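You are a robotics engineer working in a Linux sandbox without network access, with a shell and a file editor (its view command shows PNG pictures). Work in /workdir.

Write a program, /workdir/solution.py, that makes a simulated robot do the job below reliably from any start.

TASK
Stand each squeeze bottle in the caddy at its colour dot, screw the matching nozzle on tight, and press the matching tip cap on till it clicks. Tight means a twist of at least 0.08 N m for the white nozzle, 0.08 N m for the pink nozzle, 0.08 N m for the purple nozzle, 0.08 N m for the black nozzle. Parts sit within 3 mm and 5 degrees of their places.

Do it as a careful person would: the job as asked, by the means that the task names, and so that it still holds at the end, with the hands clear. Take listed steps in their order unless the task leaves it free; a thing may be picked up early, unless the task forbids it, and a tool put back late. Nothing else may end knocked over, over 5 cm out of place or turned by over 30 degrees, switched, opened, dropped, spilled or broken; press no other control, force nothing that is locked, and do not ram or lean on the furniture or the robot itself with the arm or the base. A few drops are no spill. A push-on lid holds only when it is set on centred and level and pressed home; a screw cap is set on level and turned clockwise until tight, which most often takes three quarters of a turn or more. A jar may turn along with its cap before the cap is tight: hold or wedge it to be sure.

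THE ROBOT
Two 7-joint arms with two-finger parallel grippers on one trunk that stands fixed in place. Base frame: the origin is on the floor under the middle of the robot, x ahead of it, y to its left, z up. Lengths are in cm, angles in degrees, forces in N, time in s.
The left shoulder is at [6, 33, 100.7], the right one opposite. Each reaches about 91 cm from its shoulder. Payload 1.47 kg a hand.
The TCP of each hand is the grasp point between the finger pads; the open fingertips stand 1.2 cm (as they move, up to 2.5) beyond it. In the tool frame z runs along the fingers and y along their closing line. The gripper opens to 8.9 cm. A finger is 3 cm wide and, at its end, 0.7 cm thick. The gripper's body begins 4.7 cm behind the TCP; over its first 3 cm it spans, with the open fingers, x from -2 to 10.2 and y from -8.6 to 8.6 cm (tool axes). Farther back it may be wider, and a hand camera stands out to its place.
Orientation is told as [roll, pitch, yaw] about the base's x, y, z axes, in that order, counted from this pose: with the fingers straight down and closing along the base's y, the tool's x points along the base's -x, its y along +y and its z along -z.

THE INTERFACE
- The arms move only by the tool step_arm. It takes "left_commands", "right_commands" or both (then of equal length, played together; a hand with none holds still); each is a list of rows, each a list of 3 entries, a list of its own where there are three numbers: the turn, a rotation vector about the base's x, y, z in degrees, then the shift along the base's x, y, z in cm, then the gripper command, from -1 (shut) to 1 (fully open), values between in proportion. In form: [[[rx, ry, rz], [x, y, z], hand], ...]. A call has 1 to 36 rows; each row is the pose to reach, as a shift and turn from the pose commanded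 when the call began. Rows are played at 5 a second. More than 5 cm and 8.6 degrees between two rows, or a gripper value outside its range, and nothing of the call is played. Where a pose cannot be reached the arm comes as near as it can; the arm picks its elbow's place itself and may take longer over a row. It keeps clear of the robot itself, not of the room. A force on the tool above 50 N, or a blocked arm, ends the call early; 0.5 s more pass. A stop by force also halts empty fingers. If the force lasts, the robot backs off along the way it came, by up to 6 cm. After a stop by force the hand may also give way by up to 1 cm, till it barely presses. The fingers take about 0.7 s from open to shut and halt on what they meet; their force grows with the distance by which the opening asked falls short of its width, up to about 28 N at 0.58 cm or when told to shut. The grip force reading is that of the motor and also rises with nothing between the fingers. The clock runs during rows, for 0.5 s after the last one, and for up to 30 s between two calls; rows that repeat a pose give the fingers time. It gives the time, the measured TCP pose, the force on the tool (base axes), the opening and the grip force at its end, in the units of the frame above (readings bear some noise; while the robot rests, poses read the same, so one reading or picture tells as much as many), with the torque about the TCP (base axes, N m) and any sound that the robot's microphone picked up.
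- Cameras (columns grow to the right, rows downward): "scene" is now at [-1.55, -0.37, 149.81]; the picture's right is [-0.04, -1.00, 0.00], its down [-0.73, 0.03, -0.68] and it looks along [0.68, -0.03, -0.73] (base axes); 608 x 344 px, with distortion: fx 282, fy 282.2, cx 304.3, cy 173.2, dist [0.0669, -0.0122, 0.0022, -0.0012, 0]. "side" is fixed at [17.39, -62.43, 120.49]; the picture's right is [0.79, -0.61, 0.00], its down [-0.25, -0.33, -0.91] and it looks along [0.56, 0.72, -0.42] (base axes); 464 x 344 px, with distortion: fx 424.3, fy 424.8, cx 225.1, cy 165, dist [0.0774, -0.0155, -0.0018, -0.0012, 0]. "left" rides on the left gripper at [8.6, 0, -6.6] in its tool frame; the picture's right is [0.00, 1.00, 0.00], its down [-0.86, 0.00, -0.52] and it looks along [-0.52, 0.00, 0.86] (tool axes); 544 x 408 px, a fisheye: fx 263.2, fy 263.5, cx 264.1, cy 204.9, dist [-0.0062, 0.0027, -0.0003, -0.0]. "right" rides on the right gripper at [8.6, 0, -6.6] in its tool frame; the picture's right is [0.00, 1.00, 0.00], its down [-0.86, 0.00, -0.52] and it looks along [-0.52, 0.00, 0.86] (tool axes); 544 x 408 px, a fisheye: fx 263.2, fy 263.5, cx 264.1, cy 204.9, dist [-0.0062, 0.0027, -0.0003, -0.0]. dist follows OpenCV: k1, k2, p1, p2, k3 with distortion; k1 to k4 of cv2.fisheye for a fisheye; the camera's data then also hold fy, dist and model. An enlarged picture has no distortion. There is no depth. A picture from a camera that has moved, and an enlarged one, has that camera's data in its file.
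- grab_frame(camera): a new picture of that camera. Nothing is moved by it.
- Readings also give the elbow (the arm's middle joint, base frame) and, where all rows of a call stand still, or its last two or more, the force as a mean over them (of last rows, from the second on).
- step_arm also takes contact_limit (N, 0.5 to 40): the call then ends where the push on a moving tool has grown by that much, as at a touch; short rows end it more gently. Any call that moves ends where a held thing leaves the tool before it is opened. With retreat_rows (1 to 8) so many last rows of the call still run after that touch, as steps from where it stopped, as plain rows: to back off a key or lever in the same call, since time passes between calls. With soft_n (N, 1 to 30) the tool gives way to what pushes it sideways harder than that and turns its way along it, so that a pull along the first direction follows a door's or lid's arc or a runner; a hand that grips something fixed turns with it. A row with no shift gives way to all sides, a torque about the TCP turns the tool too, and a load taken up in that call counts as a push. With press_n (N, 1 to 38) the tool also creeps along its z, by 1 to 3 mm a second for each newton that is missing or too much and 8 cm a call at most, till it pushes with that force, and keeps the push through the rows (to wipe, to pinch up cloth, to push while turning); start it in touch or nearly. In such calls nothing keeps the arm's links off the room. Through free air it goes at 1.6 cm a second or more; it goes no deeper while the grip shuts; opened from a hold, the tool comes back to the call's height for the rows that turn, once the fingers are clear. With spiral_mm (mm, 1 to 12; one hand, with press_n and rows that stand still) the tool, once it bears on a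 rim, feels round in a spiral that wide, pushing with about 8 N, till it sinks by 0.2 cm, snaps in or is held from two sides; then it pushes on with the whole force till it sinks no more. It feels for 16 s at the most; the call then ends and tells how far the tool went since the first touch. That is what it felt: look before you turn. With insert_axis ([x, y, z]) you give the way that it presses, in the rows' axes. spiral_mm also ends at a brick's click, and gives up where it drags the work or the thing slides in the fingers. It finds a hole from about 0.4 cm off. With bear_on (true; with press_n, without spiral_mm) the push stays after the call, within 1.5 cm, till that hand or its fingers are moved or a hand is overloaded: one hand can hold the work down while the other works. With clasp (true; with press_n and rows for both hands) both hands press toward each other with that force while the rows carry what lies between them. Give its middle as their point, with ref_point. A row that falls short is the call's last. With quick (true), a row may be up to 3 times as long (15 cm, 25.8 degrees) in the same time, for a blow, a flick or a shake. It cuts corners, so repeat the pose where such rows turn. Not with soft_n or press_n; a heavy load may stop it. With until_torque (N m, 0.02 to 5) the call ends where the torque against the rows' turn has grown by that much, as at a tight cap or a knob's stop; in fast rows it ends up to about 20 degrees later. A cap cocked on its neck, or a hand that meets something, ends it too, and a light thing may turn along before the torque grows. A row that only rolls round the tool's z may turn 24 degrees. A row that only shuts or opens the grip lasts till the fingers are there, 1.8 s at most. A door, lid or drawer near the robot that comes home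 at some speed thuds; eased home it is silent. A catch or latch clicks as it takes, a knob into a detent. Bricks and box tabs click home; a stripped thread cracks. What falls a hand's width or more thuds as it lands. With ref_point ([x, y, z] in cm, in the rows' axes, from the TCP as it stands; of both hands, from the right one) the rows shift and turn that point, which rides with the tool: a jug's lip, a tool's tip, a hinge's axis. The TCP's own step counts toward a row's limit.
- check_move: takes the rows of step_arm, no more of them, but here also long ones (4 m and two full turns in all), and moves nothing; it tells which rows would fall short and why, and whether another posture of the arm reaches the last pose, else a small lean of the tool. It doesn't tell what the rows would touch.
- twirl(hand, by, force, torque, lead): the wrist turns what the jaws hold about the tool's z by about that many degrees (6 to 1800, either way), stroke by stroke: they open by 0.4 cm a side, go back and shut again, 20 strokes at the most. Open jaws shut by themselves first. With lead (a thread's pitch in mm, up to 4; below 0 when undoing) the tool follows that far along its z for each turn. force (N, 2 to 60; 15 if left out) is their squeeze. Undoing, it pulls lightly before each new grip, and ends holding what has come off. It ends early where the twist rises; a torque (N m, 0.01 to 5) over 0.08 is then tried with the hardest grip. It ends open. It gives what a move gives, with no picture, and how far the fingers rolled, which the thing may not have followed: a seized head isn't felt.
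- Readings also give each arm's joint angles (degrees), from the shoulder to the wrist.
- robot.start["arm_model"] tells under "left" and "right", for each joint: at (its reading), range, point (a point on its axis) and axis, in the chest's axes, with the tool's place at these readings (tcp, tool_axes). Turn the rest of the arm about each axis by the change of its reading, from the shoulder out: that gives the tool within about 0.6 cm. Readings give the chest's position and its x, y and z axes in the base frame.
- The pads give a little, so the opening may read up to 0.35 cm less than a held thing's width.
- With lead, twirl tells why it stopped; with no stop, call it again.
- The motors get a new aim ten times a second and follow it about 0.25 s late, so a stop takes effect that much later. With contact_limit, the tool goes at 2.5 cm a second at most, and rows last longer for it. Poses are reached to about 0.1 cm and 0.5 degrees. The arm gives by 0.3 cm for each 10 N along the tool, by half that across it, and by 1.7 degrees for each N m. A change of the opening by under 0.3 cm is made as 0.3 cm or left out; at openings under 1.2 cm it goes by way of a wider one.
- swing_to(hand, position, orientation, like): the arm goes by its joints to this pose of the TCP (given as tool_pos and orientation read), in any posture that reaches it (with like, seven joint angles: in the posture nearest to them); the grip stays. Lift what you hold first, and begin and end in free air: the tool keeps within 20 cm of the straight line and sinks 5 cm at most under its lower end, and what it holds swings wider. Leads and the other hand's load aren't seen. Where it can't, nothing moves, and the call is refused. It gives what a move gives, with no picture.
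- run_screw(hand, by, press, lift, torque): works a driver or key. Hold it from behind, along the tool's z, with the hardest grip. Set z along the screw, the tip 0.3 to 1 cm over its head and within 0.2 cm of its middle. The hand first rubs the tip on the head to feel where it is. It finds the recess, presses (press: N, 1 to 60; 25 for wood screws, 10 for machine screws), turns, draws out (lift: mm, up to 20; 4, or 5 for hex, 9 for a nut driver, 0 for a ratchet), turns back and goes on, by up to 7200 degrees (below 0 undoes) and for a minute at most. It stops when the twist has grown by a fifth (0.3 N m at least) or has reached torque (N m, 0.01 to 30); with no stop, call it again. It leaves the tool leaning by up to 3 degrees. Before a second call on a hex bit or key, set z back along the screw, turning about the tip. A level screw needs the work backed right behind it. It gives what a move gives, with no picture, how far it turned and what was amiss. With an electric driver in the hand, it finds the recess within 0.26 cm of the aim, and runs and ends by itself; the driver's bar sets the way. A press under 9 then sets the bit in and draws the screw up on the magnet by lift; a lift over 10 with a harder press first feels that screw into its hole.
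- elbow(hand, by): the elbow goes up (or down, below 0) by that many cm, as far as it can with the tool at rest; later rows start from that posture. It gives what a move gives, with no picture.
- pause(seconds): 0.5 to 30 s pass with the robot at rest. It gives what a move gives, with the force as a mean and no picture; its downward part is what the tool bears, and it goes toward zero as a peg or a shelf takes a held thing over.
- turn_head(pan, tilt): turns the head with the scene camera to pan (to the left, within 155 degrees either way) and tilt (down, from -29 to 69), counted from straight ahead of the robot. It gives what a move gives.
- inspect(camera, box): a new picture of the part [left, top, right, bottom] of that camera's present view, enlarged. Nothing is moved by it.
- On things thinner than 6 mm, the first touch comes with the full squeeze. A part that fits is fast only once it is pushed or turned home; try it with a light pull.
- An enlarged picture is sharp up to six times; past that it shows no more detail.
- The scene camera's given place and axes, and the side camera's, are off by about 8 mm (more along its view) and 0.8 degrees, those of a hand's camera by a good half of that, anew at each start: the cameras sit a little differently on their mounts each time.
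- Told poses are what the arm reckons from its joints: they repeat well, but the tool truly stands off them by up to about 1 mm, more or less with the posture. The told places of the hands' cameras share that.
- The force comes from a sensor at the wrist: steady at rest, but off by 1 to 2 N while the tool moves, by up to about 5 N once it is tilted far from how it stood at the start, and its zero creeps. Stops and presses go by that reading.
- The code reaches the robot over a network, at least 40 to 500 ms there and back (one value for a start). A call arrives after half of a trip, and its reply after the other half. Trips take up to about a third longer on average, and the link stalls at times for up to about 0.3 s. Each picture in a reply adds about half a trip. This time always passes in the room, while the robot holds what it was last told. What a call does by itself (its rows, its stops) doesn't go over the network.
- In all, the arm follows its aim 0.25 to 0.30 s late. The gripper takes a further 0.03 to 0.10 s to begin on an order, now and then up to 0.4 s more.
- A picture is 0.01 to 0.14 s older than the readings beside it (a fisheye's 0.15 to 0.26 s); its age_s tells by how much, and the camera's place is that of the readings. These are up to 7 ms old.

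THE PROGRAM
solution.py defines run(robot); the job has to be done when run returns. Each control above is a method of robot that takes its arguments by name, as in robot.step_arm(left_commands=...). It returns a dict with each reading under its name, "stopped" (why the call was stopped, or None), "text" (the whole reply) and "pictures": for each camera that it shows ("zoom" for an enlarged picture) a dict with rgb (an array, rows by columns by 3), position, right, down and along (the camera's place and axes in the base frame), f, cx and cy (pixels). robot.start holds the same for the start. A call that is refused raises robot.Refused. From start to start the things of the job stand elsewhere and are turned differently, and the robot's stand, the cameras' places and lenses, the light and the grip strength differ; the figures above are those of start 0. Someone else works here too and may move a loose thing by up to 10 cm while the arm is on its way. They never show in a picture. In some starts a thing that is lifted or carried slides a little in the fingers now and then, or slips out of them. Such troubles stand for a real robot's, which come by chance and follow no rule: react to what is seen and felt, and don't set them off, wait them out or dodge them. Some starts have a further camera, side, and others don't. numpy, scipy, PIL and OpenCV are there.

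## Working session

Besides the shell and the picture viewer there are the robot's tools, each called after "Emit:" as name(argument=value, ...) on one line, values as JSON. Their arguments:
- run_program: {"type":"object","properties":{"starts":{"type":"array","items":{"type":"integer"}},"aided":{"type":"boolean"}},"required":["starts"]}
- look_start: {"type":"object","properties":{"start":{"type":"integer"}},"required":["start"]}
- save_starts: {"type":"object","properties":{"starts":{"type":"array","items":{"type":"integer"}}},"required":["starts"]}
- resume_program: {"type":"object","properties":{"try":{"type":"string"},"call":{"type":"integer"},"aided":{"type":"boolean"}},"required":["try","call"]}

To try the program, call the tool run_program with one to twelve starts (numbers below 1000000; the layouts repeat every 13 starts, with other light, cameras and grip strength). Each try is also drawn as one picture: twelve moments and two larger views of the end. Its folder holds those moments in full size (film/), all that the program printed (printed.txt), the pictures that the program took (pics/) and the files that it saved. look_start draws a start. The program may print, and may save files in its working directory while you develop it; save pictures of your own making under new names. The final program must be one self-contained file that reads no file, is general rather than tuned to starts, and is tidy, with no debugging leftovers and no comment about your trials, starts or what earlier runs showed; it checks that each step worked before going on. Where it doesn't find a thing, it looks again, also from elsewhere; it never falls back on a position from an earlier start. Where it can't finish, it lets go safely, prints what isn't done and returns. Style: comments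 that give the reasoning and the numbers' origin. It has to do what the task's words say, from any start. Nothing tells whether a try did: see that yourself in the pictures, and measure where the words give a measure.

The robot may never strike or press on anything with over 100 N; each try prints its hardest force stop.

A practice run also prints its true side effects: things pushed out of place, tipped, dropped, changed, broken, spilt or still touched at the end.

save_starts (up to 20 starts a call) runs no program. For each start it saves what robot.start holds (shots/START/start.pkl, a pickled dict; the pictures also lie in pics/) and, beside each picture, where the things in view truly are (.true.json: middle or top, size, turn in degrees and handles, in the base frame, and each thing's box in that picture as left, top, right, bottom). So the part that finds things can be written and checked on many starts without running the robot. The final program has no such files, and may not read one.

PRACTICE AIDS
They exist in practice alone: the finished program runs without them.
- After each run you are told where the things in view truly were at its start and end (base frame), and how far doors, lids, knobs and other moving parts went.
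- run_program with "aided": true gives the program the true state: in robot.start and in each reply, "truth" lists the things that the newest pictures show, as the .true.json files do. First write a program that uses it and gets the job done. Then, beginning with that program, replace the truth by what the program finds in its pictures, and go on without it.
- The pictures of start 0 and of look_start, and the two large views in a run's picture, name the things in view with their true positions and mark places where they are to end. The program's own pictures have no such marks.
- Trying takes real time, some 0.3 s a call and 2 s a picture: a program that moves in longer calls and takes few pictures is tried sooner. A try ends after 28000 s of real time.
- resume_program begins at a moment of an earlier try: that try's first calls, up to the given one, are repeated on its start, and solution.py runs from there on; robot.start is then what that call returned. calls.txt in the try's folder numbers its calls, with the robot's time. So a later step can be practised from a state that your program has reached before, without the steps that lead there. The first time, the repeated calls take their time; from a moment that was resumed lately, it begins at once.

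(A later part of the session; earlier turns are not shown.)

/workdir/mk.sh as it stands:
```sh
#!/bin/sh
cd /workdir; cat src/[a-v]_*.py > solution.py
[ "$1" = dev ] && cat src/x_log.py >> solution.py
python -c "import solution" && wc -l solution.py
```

```bash
cd /workdir && ./mk.sh && wc -l solution.py && sed -n 1,420p solution.py
```

```text
1801 solution.py
1801 solution.py
import collections
import itertools
import math
import warnings

import cv2
import numpy as np
from scipy import ndimage, sparse, spatial, stats
from scipy.spatial.transform import Rotation

UP = np.array([0.0, 0.0, 1.0])
DOWN = np.diag([-1.0, 1.0, -1.0])       # the tool's axes at orientation [0, 0, 0]


class Trouble(Exception):
    """A step did not work; the caller looks again and decides what comes next."""


class Slip(Trouble):
    """The held part has left the fingers."""


# ---------------------------------------------------------------- poses (cm, degrees)

def unit(v):
    return v / np.linalg.norm(v, axis=-1, keepdims=True)


def rot(v):
    return Rotation.from_rotvec(np.radians(np.asarray(v, float))).as_matrix()


def rotvec(R):
    return np.degrees(Rotation.from_matrix(R).as_rotvec())


def pose(R, p):
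    T = np.eye(4)
    T[:3, :3], T[:3, 3] = R, p
    return T


def apply(T, points):
    return np.asarray(points, float) @ T[:3, :3].T + T[:3, 3]


def shifted(T, d):
    return pose(T[:3, :3], T[:3, 3] + d)


def turned(T, v, about):
    R = rot(v)
    return pose(R @ T[:3, :3], R @ (T[:3, 3] - about) + about)


def between(A, B, s):
    v = rotvec(B[:3, :3] @ A[:3, :3].T)
    return pose(rot(v * s) @ A[:3, :3], A[:3, 3] + (B[:3, 3] - A[:3, 3]) * s)


def apart(A, B):
    """How far two poses differ: centimetres and degrees."""
    return math.dist(A[:3, 3], B[:3, 3]), np.linalg.norm(rotvec(A[:3, :3] @ B[:3, :3].T))


def heading(az):
    return np.array([math.cos(math.radians(az)), math.sin(math.radians(az)), 0.0])


def azimuth(v):
    return math.degrees(math.atan2(v[1], v[0]))


def wrap(angle, period=360.0):
    return (angle + period / 2) % period - period / 2


def tool_axes(az, lean):
    """Fingers closing level, the camera toward azimuth az, the fingers leaning that way from straight down."""
    return rot([0, 0, az]) @ rot([0, -lean, 0]) @ np.diag([1.0, -1.0, -1.0])


def spin(axis, degrees):
    """Rotation matrices about the y (1) or z (2) axis for an array of angles."""
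    a = np.radians(degrees)
    i, j = (2, 0) if axis == 1 else (0, 1)
    R = np.zeros(np.shape(a) + (3, 3))
    R[..., axis, axis] = 1
    R[..., i, i] = R[..., j, j] = np.cos(a)
    R[..., j, i], R[..., i, j] = np.sin(a), -np.sin(a)
    return R


# ---------------------------------------------------------------- the arm's geometry

FULL_OPEN = 8.9


def tip_reach(width):
    """How far the fingertips stand beyond the TCP: they swing on 5.5 cm links, 1.2 cm when open, 2.5 at most."""
    return math.sqrt(5.5 ** 2 - (width / 2 - 0.87) ** 2) - 2.98


def hand_balls(width):
    """The hand as balls (x, y, z, radius) in the tool frame, measured in pictures of it."""
    tip, half = tip_reach(width), width / 2
    balls = [(9.2, 0, -7.5, 2.5), (6.5, 0, -8.6, 1.0), (4.3, 0, -9.5, 1.0),         # camera on its stalk
             (-4.8, 0, -9.2, 2.1), (-4.8, 0, -11.2, 2.1),                           # box on the other side
             (0, 0, -15, 4.6), (0, 0, -6.5, 2.3)]
    for s in (-1, 1):
        balls += [(x, s * (half + 0.35), tip - z, 0.36) for x in (-1.2, 0, 1.2) for z in (0.36, 1.5, 2.8)]
        balls += [(0, s * (half + 0.7), tip - z, 0.75) for z in (1.7, 3.0)]
        balls += [(0, s * (half + 0.9), tip - 4.3, 1.3), (0, s * (half + 1.8), tip - 5.5, 1.3),
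                  (0, s * (half + 3.1), tip - 6.8, 1.4), (0, s * 3, -6.5, 2.3), (0, s * 1.5, -10.5, 3.9),
                  (0, s * 4, -14.5, 1.8), (1.2, s * 4, -5.5, 1.1), (-1.2, s * 4, -5.5, 1.1)]
    return np.array(balls, float)


class Kinematics:
    """A seven-joint arm whose joints turn about z, y, z, y, z, y, z when it stands stretched upward."""

    def __init__(self, start, hand):
        model = start["arm_model"][hand]
        chest = pose(np.array(start["chest axes"]).T, start["chest position"])
        R, t, points, axes = np.eye(3), np.zeros(3), [], []
        for point, axis, angle in zip(model["point"], model["axis"], model["at"]):      # back to all joints at zero
            points.append(R @ point + t)
            axes.append(R @ unit(np.array(axis)))
            R = rot(-angle * axes[-1]) @ R
            t = points[-1] - R @ point
        self.sign = np.sign(np.sum(axes, axis=1))
        self.shoulder = apply(chest, points[0])
        self.upper = (points[3] - points[0]) * [1, 0, 1]
        self.fore = (points[5] - points[3]) * [1, 0, 1]
        self.wrist = (R @ model["tcp"] + t - points[5]) * [1, 0, 1]
        self.straight = azimuth(self.upper[[2, 0]]) - azimuth(self.fore[[2, 0]])        # joint 4 with the arm stretched
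        self.tool = np.round(R @ np.array(model["tool_axes"]).T)
        self.low, self.high = np.array(model["range"]).T
        # Folded further than this, the hand and its camera come near the arm's own links.
        self.high[3], self.low[5], self.high[5] = 150, -55, 135
        # The elbow is kept above the arm, where it is clear of the table and the trunk.
        self.low[:3], self.high[[0, 2]] = (-125, -75, -125), 125

    def links(self, q):
        """For postures q (n by 7): each link's turn, and the places of the elbow, the wrist and the TCP."""
        q = np.atleast_2d(q) * self.sign
        R = list(itertools.accumulate((spin(2 - i % 2, q[:, i]) for i in range(7)), np.matmul))
        elbow = self.shoulder + R[2] @ self.upper
        wrist = elbow + R[3] @ self.fore
        return R, elbow, wrist, wrist + R[5] @ self.wrist

    def tool_pose(self, q):
        R, _, _, tcp = self.links(q)
        return pose(R[6][0] @ self.tool, tcp[0])

    def balls(self, q):
        """Centres (n by m by 3) and radii of balls that cover the arm from its elbow to its wrist; and the tool's
        axes and place."""
        R, elbow, wrist, tcp = self.links(q)
        parts = [(R[3], elbow, [(0, 6.5, 0, 6), (0, -5, 0, 6), (-4, 6.5, 4, 5.7), (-7.7, 6, 8, 6), (-6, 0, 6, 6), (-7.7, 3, 14, 6),
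                                (-7.7, 0, 20, 5.5)]),
                 (R[4], wrist, [(0, 4, 0, 4.5), (0, -4, 0, 4.5), (0, 2, -7, 5), (0, -2, -7, 5)]),
                 (R[5], wrist, [(-7.6, 0, -0.5, 4.8), (-7.6, 0, 5, 4.4)])]
        centres = [np.einsum("nij,mj->nmi", turn, np.array(b)[:, :3]) + at[:, None] for turn, at, b in parts]
        return np.concatenate(centres, axis=1), np.array([b[3] for part in parts for b in part[2]]), R[6] @ self.tool, tcp

    def slack(self, q):
        """Degrees to the nearest joint limit."""
        return np.minimum(q - self.low, self.high - q).min(axis=-1)

    def solve(self, T, q7):
        """The four postures (4 by n by 7; NaN where there is none) for the tool pose T at each angle of the last joint."""
        R6 = T[:3, :3] @ self.tool.T @ spin(2, -q7)
        w = T[:3, 3] - R6 @ self.wrist - self.shoulder
        a, b = np.linalg.norm(self.upper), np.linalg.norm(self.fore)
        with np.errstate(invalid="ignore", divide="ignore"):
            q4 = self.straight + np.degrees(np.arccos((np.sum(w * w, 1) - a * a - b * b) / (2 * a * b)))
            # The forearm keeps a fixed angle to the shoulder-wrist line, and stands square to joint 6.
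            w3, f3 = unit(self.upper + spin(1, q4) @ self.fore), spin(1, q4) @ UP
            cos = np.sum(w3 * f3, 1, keepdims=True)
            n3, w, y6 = unit(f3 - cos * w3), unit(w), R6[:, :, 1]
            along = np.sum(y6 * w, 1, keepdims=True)
            e1 = unit(y6 - along * w)
            c = -cos * along / np.sqrt((1 - cos ** 2) * (1 - along ** 2))
            found = []
            for side in (-1, 1):
                n = c * e1 + side * np.sqrt(1 - c * c) * np.cross(w, e1)
                R3 = np.stack([w, n, np.cross(w, n)], 2) @ np.stack([w3, n3, np.cross(w3, n3)], 1)
                M = np.swapaxes(R3 @ spin(1, q4), 1, 2) @ R6
                q5, q6 = np.arctan2(-M[:, 0, 1], M[:, 1, 1]), np.arctan2(-M[:, 2, 0], M[:, 2, 2])
                for s in (-1, 1):
                    q123 = [np.arctan2(s * R3[:, 1, 2], s * R3[:, 0, 2]), s * np.arccos(R3[:, 2, 2]),
                            np.arctan2(s * R3[:, 2, 1], -s * R3[:, 2, 0])]
                    found.append(np.column_stack([*np.degrees(q123), q4, *np.degrees([q5, q6]), q7]) * self.sign)
        return np.array(found)

    def postures(self, T):
        """The usable postures for the tool pose T, some 6 degrees apart."""
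        q7 = np.arange(-168.0, 169.0, 3.0)
        q = self.solve(T, q7)
        usable = self.slack(q) > 6
        if usable.any():
            # Where the other joints move much faster than the last one, it has to be sampled more finely.
            coarse = ~(np.abs(np.diff(q, axis=1)).max(-1) < 8) & (usable[:, 1:] | usable[:, :-1])
            q = self.solve(T, np.union1d(q7, q7[:-1][coarse.any(0), None] + np.arange(0.1, 3, 0.1)))
        q = q[(self.slack(q) > 6) & (q[..., 3] > self.straight + 12)]
        return q[np.unique(np.cumsum(np.abs(np.diff(q, axis=0, prepend=0)).max(1)) // 6, return_index=True)[1]]

    def follow(self, q, T):
        """The posture after a straight move from q to T with the least joint motion, as the arm's own control does."""
        for _ in range(60):
            R, elbow, wrist, tcp = (x if isinstance(x, list) else x[0] for x in self.links(q))
            error = np.r_[T[:3, 3] - tcp, 20 * np.radians(rotvec(T[:3, :3] @ (R[6][0] @ self.tool).T))]
            if np.abs(error).max() < 0.03:
                return q if self.slack(q) > 2 else None
            axes = np.array([R[i][0][:, 2 - i % 2] for i in range(7)]) * self.sign[:, None]
            at = np.array([self.shoulder] * 3 + [elbow, wrist, wrist, tcp])
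            J = np.vstack([np.cross(axes, tcp - at).T, 20 * axes.T])
            dq = np.degrees(J.T @ np.linalg.solve(J @ J.T + 0.5 * np.eye(6), error))
            q = q + dq * min(1.0, 8 / np.abs(dq).max())
        return None


# ---------------------------------------------------------------- fitting shapes to pictures

class View:
    """An enlarged, hence undistorted, picture with its camera's pose (axes: right, down, along)."""

    def __init__(self, picture, camera):
        self.rgb = picture["rgb"].astype(np.float32)
        self.smooth = cv2.GaussianBlur(self.rgb, (0, 0), 0.9)
        self.f, self.centre = picture["f"], np.array([picture["cx"], picture["cy"]])
        self.camera = camera

    @property
    def eye(self):
        return self.camera[:3, 3]

    def project(self, points):
        p = (np.asarray(points) - self.eye) @ self.camera[:3, :3]
        return self.centre + self.f * p[..., :2] / np.maximum(p[..., 2:], 0.5)

    def locate(self, uv, z):
        """The point at height z that is seen at this pixel."""
        ray = self.camera[:3, :3] @ np.r_[(uv - self.centre) / self.f, 1]
        return self.eye + ray * (z - self.eye[2]) / ray[2]

    def shows(self, uv, border=3):
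        return np.all((uv > border) & (uv < np.array(self.rgb.shape[1::-1]) - 1 - border), axis=-1)

    def scale(self, point):
        """Pixels to the centimetre at that point."""
        return self.f / ((point - self.eye) @ self.camera[:3, 2])


def sample(image, uv):
    return cv2.remap(image, uv.astype(np.float32), None, cv2.INTER_LINEAR, borderMode=cv2.BORDER_REPLICATE)


class Piece:
    """A convex piece of a thing. A flat one stands for a rim or a mark, and hides nothing."""

    def __init__(self, points):
        self.points = np.array(points, float)
        flat = np.ptp(self.points, axis=0).min() < 1e-6
        self.planes = None if flat else np.unique(spatial.ConvexHull(self.points).equations.round(4), axis=0)

    def hides(self, eye, points):
        if self.planes is None:
            return np.zeros(len(points), bool)
        normals, offsets = self.planes[:, :3].T, self.planes[:, 3] + 0.012      # shrunk, so as not to hide its own rims
        a, b = eye @ normals + offsets, points @ normals + offsets
        t = a / (a - b + 1e-12)
        return np.where(a > b, t, 0).max(1).clip(0) < np.where(a > b, 1, t).min(1).clip(max=1)


def lathe(*rings, at=(0, 0)):
    """A turned piece from its (radius, height) rings."""
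    return Piece([np.r_[at, z] + r * heading(a) for r, z in rings for a in range(0, 360, 10)])


def cuboid(xs, ys, zs):
    return Piece(list(itertools.product(xs, ys, zs)))


def outline(view, T, shape, screens=()):
    """Points, in the shape's own frame, on the visible outlines of its pieces, and their outward normals in the
    picture. `screens` are (pose, shape) pairs that may stand in the way."""
    points, normals = [], []
    step = np.ptp(view.project(apply(T, np.vstack([p.points for p in shape]))), axis=0).max().clip(70, 500) / 70
    for piece in shape:
        uv = view.project(apply(T, piece.points))
        loop = cv2.convexHull(uv.astype(np.float32), returnPoints=False)[:, 0]
        sides = uv[np.roll(loop, -1)] - uv[loop]
        ends = np.r_[0, np.cumsum(np.linalg.norm(sides, axis=1))]
        s = np.arange(step / 2, ends[-1], step)
        i = np.searchsorted(ends, s) - 1
        share = ((s - ends[i]) / (ends[i + 1] - ends[i]))[:, None]
        points.append((1 - share) * piece.points[loop[i]] + share * piece.points[np.roll(loop, -1)[i]])
        normals.append(unit(sides[i])[:, ::-1] * [1, -1])
    points, normals = np.vstack(points), np.vstack(normals)
    world = apply(T, points)
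    seen = view.shows(view.project(world))
    for at, pieces in [(T, shape), *screens]:
        back = np.linalg.inv(at)
        eye, there = apply(back, view.eye), apply(back, world)
        for piece in pieces:
            seen[seen] = ~piece.hides(eye, there[seen])
    return points[seen], normals[seen]


def edges_across(view, uv, normals, reach):
    """Along each normal, at whole pixels from -reach to reach: how clear an edge lies there (0 to 1), and exactly where."""
    t = np.arange(-reach - 2, reach + 3)
    line = uv[:, None] + t[:, None] * normals[:, None]
    beside = normals[:, None, ::-1] * [1.5, -1.5]
    left, middle, right = (sample(view.smooth, line + k * beside) for k in (-1, 0, 1))
    mean = (left + middle + right) / 3
    across = np.linalg.norm(mean[:, 2:] - mean[:, :-2], axis=-1) / 2
    slant = np.linalg.norm(right - left, axis=-1)[:, 2:-2] / 3
    a, b, c = across[:, :-2], across[:, 1:-1], across[:, 2:]
    # Contrast counts against the brightness there, since edges on dark things are fainter.
    strength = (b - slant).clip(0) / (1.2 + mean[:, 2:-2].mean(-1) / 50)
    clear = np.where((b > a) & (b >= c), strength ** 2 / (1 + strength ** 2), 0)
    return clear, t[2:-2] + (0.5 * (c - a) / (2 * b - a - c + 1e-6)).clip(-0.5, 0.5)


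def fit(T, sights, shifts, turns=(), pivot=(0, 0, 0)):
    """Move a shape from pose T till its outline lies on edges. `sights` are (view, shape, screens). It may move by
    about each of the `shifts` (vectors, cm) and `turns` (rotation vectors, degrees, about the shape's point `pivot`)
    either way. Returns the pose, and how much of the outline lies on an edge (0 to 1)."""
    ways = np.array([np.r_[s, 0, 0, 0] for s in shifts] + [np.r_[0, 0, 0, r] for r in turns], float)
    n, pivot = len(ways), apply(T, pivot)
    trials = np.random.default_rng(0).uniform(-1, 1, (min(4000, 14 ** n), n))

    def moved(x):
        return shifted(turned(T, x @ ways[:, 3:], pivot), x @ ways[:, :3])

    def measure(x, spread):
        """How far each outline point moves along its normal with each freedom (pixels), and the edges near it."""
        now, parts = moved(x), []
        for view, shape, screens in sights:
            points, normals = outline(view, now, shape, screens)
            if len(points):
                uv = view.project(apply(now, points))
                J = [np.sum((view.project(apply(moved(x + d), points)) - uv) * normals, 1) * 100 for d in np.eye(n) / 100]
                parts.append((view, uv, normals, np.array(J).T))
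        if sum(len(p[1]) for p in parts) < 20:
            return None
        J = np.vstack([p[3] for p in parts])
        reach = int(min(150, spread * np.abs(J).sum(1).max())) + 5
        clear, where = zip(*(edges_across(*p[:3], reach) for p in parts))
        return J, reach, np.vstack(clear), np.vstack(where)

    x = np.zeros(n)
    # First a vote among many poses in a shrinking range, which stray edges cannot lead off ...
    for spread in (1.0, 0.5, 0.25, 0.1):
        found = measure(x, spread)
        if found is None:
            return T, 0.0
        J, reach, clear, _ = found
        slack = max(1.2, spread * np.linalg.norm(J, axis=1).mean() * len(trials) ** (-1 / n))
        t = np.arange(-int(2 * slack) - 1, int(2 * slack) + 2)
        near = np.max([np.roll(clear, k, 1) * math.exp(-0.5 * (k / slack) ** 2) for k in t], axis=0)
        steps = np.vstack([np.zeros(n), trials * spread])
        cells = np.rint(steps @ J.T + reach).astype(int).clip(0, 2 * reach)
        votes = near[np.arange(len(J)), cells].mean(1) - 0.03 * np.sum((x + steps) ** 2, 1)
        x = x + steps[votes.argmax()]
    # ... then least squares on the nearest edges.
    for slack in (2.5, 1.8, 1.3, 1.3):
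        found = measure(x, 0)
        if found is None:
            return T, 0.0
        J, _, clear, where = found
        weights = clear * np.exp(-0.5 * (where / slack) ** 2)
        weight, miss = weights.max(1), where[np.arange(len(J)), weights.argmax(1)]
        x = x + np.linalg.solve((J.T * weight) @ J + 20 * np.eye(n), J.T @ (weight * miss) - 20 * x)
    return moved(x), weight.mean()


# ---------------------------------------------------------------- the things (sizes measured in close-ups)

TABLE = 74.0            # height of the table top, found by touch
COLOURS = ("white", "pink", "purple", "black")
FLAT = np.eye(3)[:2]


def rounded(half, height, r):
    corner = r * np.array([heading(a) * math.cos(e) + UP * math.sin(e) for a in (0, 30, 60, 90) for e in (0, .5, 1, 1.57)])
    corner += [half - r, half - r, height / 2 - r]
    return Piece(np.vstack([corner * s for s in itertools.product((-1, 1), repeat=3)]) + UP * height / 2)


class Kind:
    """A kind of part. Its frame has the origin in the middle of its base and z along its axis. `tilts` are the
    ways it can rest: upright (0), on its side (90), on its skirt's edge and its tip (120), or upside down (180)."""

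    def __init__(self, name, level, radius, length, tilts, shape):
        self.name, self.level, self.radius, self.length, self.tilts, self.shape = name, level, radius, length, tilts, shape
        self.middle = UP * length / 2
        self.points = np.vstack([piece.points for piece in shape])

    def resting(self, xy, az, tilt, ground=TABLE):
        """Its pose on a surface at the height `ground`, with its middle over xy."""
        R = rot(UP * az) @ rot([0, tilt, 0])
        return pose(R, np.r_[xy[:2], ground - ((self.points - self.middle) @ R[2]).min()] - R @ self.middle)

    def ground(self, T):
        return apply(T, self.points)[:, 2].min()


BOTTLE = Kind("bottle", 0, 1.85, 7.6, (0, 90),
              [rounded(1.85, 6.0, 0.39), lathe((1.25, 5.5), (1.25, 6.1)), lathe((0.81, 5.5), (0.81, 7.6)), lathe((0.69, 7.6))])
NOZZLE = Kind("nozzle", 1, 1.28, 3.5, (0, 90, 120),
              [lathe((1.29, 0), (1.29, 1.43), (1.19, 1.61)), lathe((0.56, 1), (0.56, 2.4)), lathe((0.3, 2), (0.3, 3.1), (0.18, 3.5))])
CAP = Kind("tip cap", 2, 0.65, 1.65, (0, 90, 180),
           [lathe((0.625, 0.05), (0.625, 1.47), (0.5, 1.65)), lathe((0.69, 0), (0.57, 0.6)), lathe((0.5, 1.65)), lathe((0.42, 0))])
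KINDS = BOTTLE, NOZZLE, CAP
# How high each part's base ends over the base of the one under it (for a nozzle: when set on, before it is turned).
SEAT = {BOTTLE: 0.0, NOZZLE: 7.2, CAP: 2.38}
```

```bash
cd /workdir && sed -n 420,830p solution.py
```

```text
SEAT = {BOTTLE: 0.0, NOZZLE: 7.2, CAP: 2.38}

# The caddy's frame lies on the table under its middle, with y across it, from the dots toward the pockets.
CADDY_HALF, CADDY_TOP = np.array([12.5, 3.75]), 3.08
POCKETS = [np.array([x, 0.755, 0.8]) for x in (-9, -3, 3, 9)]         # middles of the pockets' floors
DOTS = [np.array([x, -2.5, CADDY_TOP]) for x in (-9, -3, 3, 9)]
CADDY_MARKS = [cuboid(p[0] + np.array([-1.95, 1.95]), p[1] + np.array([-1.95, 1.95]), [CADDY_TOP]) for p in POCKETS]
CADDY_MARKS += [lathe((0.845, CADDY_TOP), at=d[:2]) for d in DOTS]
CADDY_BODY = [cuboid(*np.outer(CADDY_HALF, (-1, 1)), (0, CADDY_TOP))]


def finger_shape(width):
    """Both fingers in the tool frame: each a blade with a pad inside and a rib outside."""
    def plate(half, ys, end, r):
        rim = [(half - r + r * math.cos(a), end - r + r * math.sin(a)) for a in np.linspace(0, 1.57, 5)] + [(half, tip - 4.5)]
        return Piece([(side * x, y, z) for x, z in rim for y in ys for side in (-1, 1)])

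    tip, shape = tip_reach(width), []
    for s in (-1, 1):
        y = s * (width / 2 + np.array([0, 0.21, 0.3, 0.71, 1.41]))
        shape += [plate(1.465, y[[0, 2]], tip - 0.137, 0.28), plate(1.57, y[[1, 3]], tip, 0.36),
                  cuboid((-0.75, 0.75), y[[2, 4]], (tip - 4.5, tip - 1.12))]
    return shape


def knuckles(width):
    """What hides the view behind the fingers: their links and the palm."""
    tip, half = tip_reach(width), width / 2
    return [cuboid((-2, 2), (s * (half - 0.05), s * 9), (-9, tip - 3.05)) for s in (-1, 1)] + [cuboid((-2.2, 2.2), (-6, 6), (-12, -4.4))]


def lies(T):
    return abs(T[2, 2]) < 0.7


# ---------------------------------------------------------------- telling things by colour and outline

def tints(rgb, wood):
    """Masks of the colours, judged against the table's wood so that the light's cast and strength drop out.
    In log ratios to green, wood stays within 0.04 of zero; white reads (red -0.11, blue 0.18), black the same but
    three times darker, pink (0.85, 0.7), purple (0.2, 0.8) and the caddy (0.15, -0.17). A top that mirrors the lamp
    reads half as deep in colour, and a black one nearly as light as shaded white, so the masks overlap."""
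    r, light, b = np.moveaxis(np.log((rgb + 8) / (wood + 8)), -1, 0)
    red, blue = r - light, b - light
    grey = (blue - red > 0.16) & (blue < 0.42) & (np.abs(red + 0.09) < 0.16) & (blue > 0.06)
    return {"white": grey & (light > -0.6),
            "black": (grey & (light < -0.3)) | ((light < -1.15) & (np.hypot(red, blue) < 0.4)),
            "pink": (red > 0.22) & (blue > 0.3) & (red > 0.62 * blue),
            "purple": (blue > 0.38) & (red > -0.1) & (red < 0.62 * blue),
            "caddy": (red - blue > 0.17) & (blue < -0.05) & (red > 0.04) & (red < 0.4),
            "wood": (np.hypot(red, blue) < 0.11) & (light > -0.9)}


def silhouette(view, T, shape):
    mask = np.zeros(view.rgb.shape[:2], np.uint8)
    for piece in shape:
        uv = view.project(apply(T, piece.points))
        cv2.fillConvexPoly(mask, cv2.convexHull(np.rint(uv * 8).astype(np.int32)), 1, shift=3)
    return mask


def grown(mask, pixels):
    return cv2.dilate(mask, np.ones((2 * int(pixels) + 1,) * 2, np.uint8)) > 0


def surround(view, inside, kind, spot):
    """Weights for a silhouette: 1 inside it, and -1 in a band round it."""
    return 2.0 * inside - grown(inside, max(2, 0.3 * kind.radius * view.scale(spot)))


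def match(view, mask, T, kind):
    """How well a part at T explains a colour's mask: the share of it that is covered, less what spills round it."""
    inside = silhouette(view, T, kind.shape)
    return np.sum(surround(view, inside, kind, T[:3, 3]) * mask) / max(1, np.count_nonzero(inside))


def recognise(view, masks, kind, colour, spot, hints, screens):
    """The resting pose in which this part best explains the picture, with a score up to 1. `spot` is about where it
    is, half its length over the surface that it rests on; `hints` are further poses to try."""
    seen = cv2.GaussianBlur(masks[colour].astype(np.float32), (0, 0), 0.12 * view.scale(spot))
    reach, ground = int(0.45 * kind.length * view.scale(spot)), spot[2] - kind.length / 2

    def slide(az, tilt):
        """Move this guess's silhouette over the mask to where it fits best."""
        T = kind.resting(spot, az, tilt, ground)
        middle, weights = apply(T, kind.middle), surround(view, silhouette(view, T, kind.shape), kind, spot).astype(np.float32)
        x, y, w, h = cv2.boundingRect(np.uint8(weights != 0))
        if not w * h:
            return -math.inf, az, spot
        window = np.pad(seen, reach)[y:y + h + 2 * reach, x:x + w + 2 * reach]
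        _, cover, _, at = cv2.minMaxLoc(cv2.matchTemplate(window, weights[y:y + h, x:x + w], cv2.TM_CCORR))
        return cover - 0.3 * np.count_nonzero(weights > 0), az, view.locate(view.project(middle) + at - reach, middle[2])

    starts, results = list(hints), [(0.0, None)]
    for tilt in kind.tilts:
        turns = range(0, 360, 20) if tilt % 180 else range(0, 90, 18) if kind is BOTTLE else [0]
        guesses = sorted((slide(az, tilt) for az in turns), key=lambda guess: -guess[0])[:3]
        if kind is CAP and tilt == 90:          # its two ends look nearly alike
            guesses = [(cover, az + flip, xy) for cover, az, xy in guesses[:2] for flip in (0, 180)]
        if kind is BOTTLE and not tilt:         # seen against the rack, a white one is told by its edges alone
            guesses += [(0, az, spot) for az in turns]
        starts += [kind.resting(xy, az, tilt, ground) for _, az, xy in guesses]
    for T in starts:
        T, edges = fit(T, [(view, kind.shape, screens)], FLAT * 0.5 * kind.radius, [UP * 18] if kind is BOTTLE or lies(T) else [], kind.middle)
        matches = {name: match(view, masks[name], T, kind) for name in COLOURS}
        if view.shows(view.project(apply(T, kind.points))).mean() > 0.5 and max(matches, key=matches.get) == colour:
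            results.append((0.6 * edges + 0.4 * matches[colour], T))
    return max(results, key=lambda result: result[0])


# ---------------------------------------------------------------- the table as last seen

CELL = 0.1              # cm to a cell of the map, a picture from above whose rows go along x and columns along y
MAP = np.array([40.0, -45.0])
MAP_CELLS = (580, 1000)
MAP_X, MAP_Y = np.indices(MAP_CELLS) * CELL + MAP[:, None, None]


def mosaic(views):
    """Join pictures from one place into a map, and tell where they cover it. Each has its own exposure, so it is
    matched to the others where they overlap."""
    rgb, shown = np.zeros((*MAP_CELLS, 3)), np.zeros(MAP_CELLS, bool)
    for view in views:
        uv = view.project(np.dstack([MAP_X, MAP_Y, np.full(MAP_CELLS, TABLE)]))
        tile, inside = sample(view.rgb, uv), view.shows(uv, 1)
        gain = np.median((rgb + 1)[shown & inside] / (tile + 1)[shown & inside], axis=0) if (shown & inside).any() else 1
        rgb, shown = np.where(shown[..., None], rgb, tile * gain), shown | inside
    eye = views[0].eye
    cy, cx = (eye[:2] - MAP) / CELL
    return View({"rgb": rgb, "f": (eye[2] - TABLE) / CELL, "cx": cx, "cy": cy}, pose([[0, 1, 0], [1, 0, 0], [0, 0, -1]], eye)), shown


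def block(T, half_x, half_y, top, rounding=0.0):
    """An upright obstacle: x, y, turn, half sizes, the radius of its corners, and the height of its top."""
    return [T[0, 3], T[1, 3], azimuth(T[:3, 0] + T[:3, 2]), half_x, half_y, rounding, top]


def region(x0, x1, y0, y1, top):
    return [(x0 + x1) / 2, (y0 + y1) / 2, 0, (x1 - x0) / 2, (y1 - y0) / 2, 0, top]


def part_blocks(kind, T, spare=0.0):
    top, middle = apply(T, kind.points)[:, 2].max(), shifted(T, T[:3, :3] @ kind.middle)
    if lies(T):
        return [block(middle, kind.length / 2 + spare, kind.radius + spare, top, spare)]
    # Each step's half width, the radius of its corners, and how far under the top it ends.
    steps = {BOTTLE: [(1.85, 0.39, 1.5), (0.9, 0.9, 0)], NOZZLE: [(1.3, 1.3, 1.9), (0.56, 0.56, 0)], CAP: [(0.69, 0.69, 0)]}
    return [block(T, half + spare, half + spare, top - lower, corner + spare) for half, corner, lower in steps[kind]]


def clearance(centres, radii, blocks):
    """The smallest gap between each set of balls (the last but one axis of `centres`) and the blocks."""
    x, y, turn, half_x, half_y, rounding, top = np.asarray(blocks, np.float32).T
    centres = np.asarray(centres, np.float32)[..., None, :]
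    dx, dy, dz = centres[..., 0] - x, centres[..., 1] - y, centres[..., 2] - top
    cos, sin = np.cos(np.radians(turn)), np.sin(np.radians(turn))
    a, b = np.abs(dx * cos + dy * sin) - half_x + rounding, np.abs(dy * cos - dx * sin) - half_y + rounding
    flat = np.hypot(a.clip(0), b.clip(0)) + np.maximum(a, b).clip(max=0) - rounding
    gap = np.hypot(flat.clip(0), dz.clip(0)) + np.maximum(flat, dz).clip(max=0)
    return (gap.min(-1) - radii).min(-1)


def covered(view, things):
    """Where these (pose, shape) pairs are in the picture, with a little to spare."""
    return grown(sum((silhouette(view, *thing) for thing in things), np.zeros(view.rgb.shape[:2], np.uint8)), 2)


def beyond(T):
    """A map of how far each place lies along the y axis of T."""
    return (MAP_X - T[0, 3]) * T[0, 1] + (MAP_Y - T[1, 3]) * T[1, 1]


def blobs(mask):
    """Each patch of a map as a rectangle: its pose on the table, half sizes and area."""
    for contour in cv2.findContours(mask.astype(np.uint8), cv2.RETR_EXTERNAL, cv2.CHAIN_APPROX_SIMPLE)[0]:
        xy, size, turn = cv2.minAreaRect((contour[:, 0, ::-1] * CELL + MAP).astype(np.float32))
        yield pose(rot(UP * turn), [*xy, TABLE]), np.array(size) / 2 + CELL / 2, cv2.contourArea(contour) * CELL ** 2


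class Scene:
    def __init__(self):
        self.front = self.left = self.caddy = None      # the table's edges (x, y) and the caddy's pose
        self.leaflet = None                             # a pose on the line where it stands, with y pointing into it
        self.pocket = {}                                # colour: the number of the pocket behind its dot
        self.built = {colour: [] for colour in COLOURS}     # colour: the (kind, pose) of what is in place
        self.loose = {}                                 # (kind, colour): the pose of a part recognised on the table
        self.missed = collections.Counter()             # (kind, colour): how often it was looked for in vain
        self.other = np.zeros(MAP_CELLS, bool)          # a map of all else that is on the table ...
        self.litter = []                                # ... and blocks for it
        self.view = self.blind = None                   # the latest map, and where it shows nothing of the table
        self.masks = self.foreign = None                # where it shows each colour, and anything but wood

    def blocks(self, without=None, taking=None):
        """All obstacles but the parts of colour `without` that stand in the caddy, or the loose part `taking`."""
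        robot = [region(-25, 22, -45, 45, 75), region(-10, 8, -9, 9, 165)]          # its trunk and its head's post
        if self.leaflet is None:
            return robot + [region(44, 130, -150, 150, TABLE + 9), region(44, 130, 24, 150, 91.5),
                            region(60, 130, 30, 150, 106), region(80, 130, -150, 150, 125)]
        # The counter stands 2 cm from the table, 17 cm higher, with handles in front and taller things further back.
        # The leaflet leans backward.
        front, left = self.front, self.left
        fixed = [region(front, 130, -150, left, TABLE), region(front - 2, 130, left + 1.8, 150, 91.5),
                 region(front - 5, 130, left + 7, 150, 88), region(front + 14, 130, left + 9, 150, 106),
                 block(self.caddy, *CADDY_HALF, TABLE + 3.2)]
        fixed += [block(shifted(self.leaflet, self.leaflet[:3, 1] * (20 + back)), 28, 20, top) for back, top in ((-0.8, 84), (0.8, 125))]
        parts = [(key[0], T, 0.2) for key, T in self.loose.items() if key != taking]        # these were seen from afar
        parts += [part for colour, stack in self.built.items() if colour != without for part in stack]
        return robot + fixed + self.litter + [b for part in parts for b in part_blocks(*part)]

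    def standing(self):
        """What is in the caddy, as things that may hide others."""
        return [(T, kind.shape) for parts in self.built.values() for kind, T in parts]

    def screens(self):
        return [(self.caddy, CADDY_BODY), *self.standing()]

    def seat(self, colour):
        return self.caddy @ pose(np.eye(3), POCKETS[self.pocket[colour]])

    def goal(self, kind, colour):
        """The part's pose in its place."""
        under = self.built[colour][-1][1] if kind.level else self.seat(colour)
        return pose(self.caddy[:3, :3], under[:3, 3] + UP * SEAT[kind])

    def off_caddy(self, point):
        """How far a point lies outside the caddy, seen from above."""
        return (np.abs(apply(np.linalg.inv(self.caddy), point)[:2]) - CADDY_HALF).max()

    def painted(self, view):
        """Where a picture shows the dots and the parts in the caddy, whose colours tell nothing of loose parts."""
        return covered(view, [(self.caddy, CADDY_MARKS), *self.standing()])

    def find_caddy(self, view, masks):
        patch = cv2.morphologyEx(masks["caddy"].astype(np.uint8), cv2.MORPH_CLOSE, np.ones((11, 11)))
        starts = [] if self.caddy is None else [self.caddy]
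        for T, half, _ in blobs(patch):
            if 11 < half.max() < 16.5 and 3 < half.min() < 6.5:
                T[:2, 3] = view.locate(view.project(T[:3, 3]), TABLE + CADDY_TOP)[:2]
                T = T if half[0] > half[1] else T @ pose(rot(UP * 90), np.zeros(3))
                starts.append(T if T[0, 1] > 0 else T @ pose(rot(UP * 180), np.zeros(3)))
        for T in starts:
            T, score = fit(T, [(view, CADDY_MARKS, self.standing())], FLAT * 1.3, [UP * 4])
            if score > 0.5:
                break
        else:
            raise Trouble("the caddy is not in sight")
        if not self.pocket:
            discs = [silhouette(view, T, [lathe((0.6, d[2]), at=d[:2])]) > 0 for d in DOTS]
            share = np.array([[masks[colour][disc].mean() for disc in discs] for colour in COLOURS])
            order = max(itertools.permutations(range(4)), key=lambda o: share[range(4), o].sum())
            if np.sort(share[range(4), order])[1] < 0.4:
                raise Trouble("the caddy's dots cannot be told apart")
            self.pocket = dict(zip(COLOURS, order))
        # Two looks from afar differ by up to 0.8 cm; beyond that it has been moved, with all that is in it.
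        if self.caddy is not None and np.any(np.greater(apart(T, self.caddy), (1, 3))):
            carry = T @ np.linalg.inv(self.caddy)
            self.built = {colour: [(kind, carry @ at) for kind, at in parts] for colour, parts in self.built.items()}
        return T

    def find_leaflet(self, masks):
        """Its foot is where the white begins behind the caddy. If that is not seen, take it to be right behind."""
        white = masks["white"] & (beyond(self.caddy) > CADDY_HALF[1]) & (np.abs(MAP_Y - self.caddy[1, 3]) < 13)
        columns = np.flatnonzero(white.any(0))
        if len(columns) * CELL < 15:
            return shifted(self.caddy, self.caddy[:3, 1] * 5)
        y, x = MAP_Y[0, columns], MAP_X[white.argmax(0)[columns], 0]
        slope = stats.theilslopes(x, y)[0]
        return pose(rot(UP * azimuth([-slope, -1])), [np.percentile(x - slope * (y - y.mean()), 20), y.mean(), TABLE])

    def update(self, view, wood, blind):
        """Read a new map of the table."""
        masks = {name: mask & ~blind for name, mask in tints(view.smooth, wood).items()}
        if self.caddy is None:
            top = cv2.morphologyEx(masks["wood"].astype(np.uint8), cv2.MORPH_OPEN, np.ones((11, 11)))
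            rows, columns = np.flatnonzero(top.sum(1) * CELL > 15), np.flatnonzero(top.sum(0) * CELL > 10)
            if not len(rows) or not len(columns):
                raise Trouble("the table is not in sight")
            self.front, self.left = MAP + CELL * np.array([rows[0], columns[-1]])
        self.caddy = self.find_caddy(view, masks)
        if self.leaflet is None:
            self.leaflet = self.find_leaflet(masks)
        taken = self.painted(view) | blind
        self.view, self.blind, self.masks = view, blind, {colour: masks[colour] & ~taken for colour in COLOURS}
        self.foreign = (~masks["wood"] & ~taken & ~covered(view, [(self.caddy, CADDY_BODY)])) | np.any(list(self.masks.values()), axis=0)
        # A part matches its old pose by 0.45 to 0.9; moved by a third of its width, it no longer does.
        self.loose = {(kind, colour): T for (kind, colour), T in self.loose.items() if match(view, self.masks[colour], T, kind) > 0.4}
        self.map_litter()

    def unexplained(self, mask):
        """The mask without the parts that have been recognised."""
        return mask & ~covered(self.view, [(T, kind.shape) for (kind, _), T in self.loose.items()])

    def map_litter(self):
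        """Blocks for what has not been recognised; out of view, things are taken to be as they were."""
        other = np.where(self.blind, self.other, self.unexplained(self.foreign)) & self.table_map(0.5)
        self.other = cv2.morphologyEx(other.astype(np.uint8), cv2.MORPH_OPEN, np.ones((5, 5))) > 0
        # Heights go by size: tip caps, nozzles, and the cups, rack and tray, or a bottle while one is missing.
        # Stains are too small, or pass for caps.
        tall = 4.7 if all(self.built[colour] or (BOTTLE, colour) in self.loose for colour in COLOURS) else BOTTLE.length
        self.litter = [block(T, *(half + 0.25), TABLE + (1.7 if area < 3.2 else 3.6 if area < 11 else tall), min(half.min() * 0.6, 1))
                       for T, half, area in blobs(self.other) if area > 0.7]

    def table_map(self, border):
        """Where the table is, in front of the leaflet."""
        return (MAP_X > self.front + border) & (MAP_Y < self.left - border) & (beyond(self.leaflet) < -1)

    def spots(self, kind, colour, lost):
        """Where to look for a part, as (spot, whether in a large patch of this colour): first the
        patches that stand out most at the part's size. One that is `lost` may have fallen at its own pocket or dot,
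        where it hardly stands out from what has the same colour."""
        patch = self.unexplained(self.masks[colour]) & self.table_map(0)
        size = kind.radius * 0.85 / CELL
        peaks = np.subtract(*(cv2.GaussianBlur(patch.astype(np.float32), (0, 0), s) for s in (size, 2 * size)))
        labels, _ = ndimage.label(patch)
        large = patch & (np.bincount(labels.ravel())[labels] * CELL ** 2 > 50)
        large = grown(large.astype(np.uint8), 1 / CELL)
        peaks *= np.where(large, 0.5, 1)            # the rack and the gloves are white too
        for _ in range(7):
            _, height, _, at = cv2.minMaxLoc(peaks)
            if height < 0.06:
                break
            for ground in (0, CADDY_TOP):
                spot = self.view.locate(np.array(at), TABLE + ground + kind.length / 2)
                if self.off_caddy(spot) < 0.3 if ground else self.off_caddy(spot) > -0.3:
                    yield spot, large[at[::-1]]
            cv2.circle(peaks, at, int(2.2 * kind.radius / CELL), 0, -1)
        if lost:
            offsets = [(0, 4)] if kind is BOTTLE else [(aside * 2 * kind.radius, 0.3) for aside in (0, -1, 1)]
            for offset in offsets:
                yield apply(self.caddy, DOTS[self.pocket[colour]] + [*offset, kind.length / 2]), False

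    def in_pocket(self, spot):
        """The poses of a bottle that has fallen into the pocket at this spot: upright, or, as it came from the front,
        leaning out over the back rim with its foot wedged."""
        seats = [self.seat(colour) for colour in COLOURS if math.dist(self.seat(colour)[:2, 3], spot[:2]) < 4]
        return seats + [BOTTLE.resting(apply(seat, [0, 1.45, 0]), azimuth(seat[:3, 1]), 68, TABLE + 2) for seat in seats]

    def search(self, kind, colour, examine):
        """Note the best pose that `examine` finds for a part, if it is good enough. Parts on the open table score 0.65 to
        0.95, the rack's pegs 0.6 at most and other things 0.4. One that leans on something or is partly hidden scores
        in between, so less is asked for once it has been missed."""
        missed = self.missed[kind, colour]
        found = (max(0.43, 0.61 - 0.09 * missed), None)
        for spot, large in self.spots(kind, colour, missed > 0):
            score, T = examine(spot, self.in_pocket(spot) if kind is BOTTLE else [])
            if score > max(found[0], 0.61 * large):
                found = score, T
            if found[0] > 0.72:
                break
        if found[1] is None:
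            self.missed[kind, colour] += 1
        else:
            self.loose[kind, colour] = found[1]
            self.map_litter()


# ---------------------------------------------------------------- planning motions

class Room:
    """How near an arm comes to things, with its jaws at some opening and perhaps a part (kind, pose in the tool
    frame) in them."""

    def __init__(self, kin, blocks, opening, held=None, other=None):
        self.kin, self.blocks, self.other = kin, np.array(blocks), other
        self.hand = hand_balls(opening)
        if held is not None:
            kind, at = held
            r = kind.radius * 1.1
            axis = apply(at, np.linspace(r * 0.7, kind.length - r * 0.4, 4)[:, None] * UP)
            self.hand = np.vstack([self.hand, np.column_stack([axis, np.full(4, r)])])

    def gap(self, centres, radii):
        gap = clearance(centres, radii, self.blocks)
        if self.other is not None:
            apart = np.linalg.norm(centres[..., None, :] - self.other[0], axis=-1) - self.other[1]
            gap = np.minimum(gap, (apart.min(-1) - radii).min(-1) - 2)
        return gap

    def hand_gap(self, T):
        return self.gap(apply(T, self.hand[:, :3]), self.hand[:, 3])

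    def arm_gap(self, q):
        return self.gap(*self.kin.balls(q)[:2]) - 1.8       # the links' sizes and the counter's place are known only roughly

    def whole_gap(self, q):
        _, _, R, tcp = self.kin.balls(q)
        hand = np.einsum("nij,mj->nmi", R, self.hand[:, :3]) + tcp[:, None]
        return np.minimum(self.arm_gap(q), self.gap(hand, self.hand[:, 3]))

    def strain(self, q):
        """A posture's cost: near a joint's limit, near things, with the elbow nearly straight or swung far out."""
        q = np.atleast_2d(q)
        return (1.5 * (20 - self.kin.slack(q)).clip(0) + 8 * (4 - self.arm_gap(q)).clip(0) + (50 - q[:, 3]).clip(0)
                + 0.1 * np.abs(q[:, 2]))

    def through(self, q, poses):
        """The highest strain on straight moves from posture q through these poses; infinite if they cannot be made."""
        passed = [q]
        for T in poses:
            passed.append(self.kin.follow(passed[-1], T))
            if passed[-1] is None:
                return math.inf
        passed = np.array(passed)
        return self.strain(passed).max() if self.arm_gap(passed).min() > 0 else math.inf

    def stances(self, poses):
        """(cost, posture) pairs at the first pose from which straight moves lead through the others."""
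        if min(self.hand_gap(T) for T in poses) < 0 or not len(self.kin.postures(poses[-1])):
            return []
        q, found = self.kin.postures(poses[0]), []
        q = q[self.arm_gap(q) > 0] if len(q) else q
```

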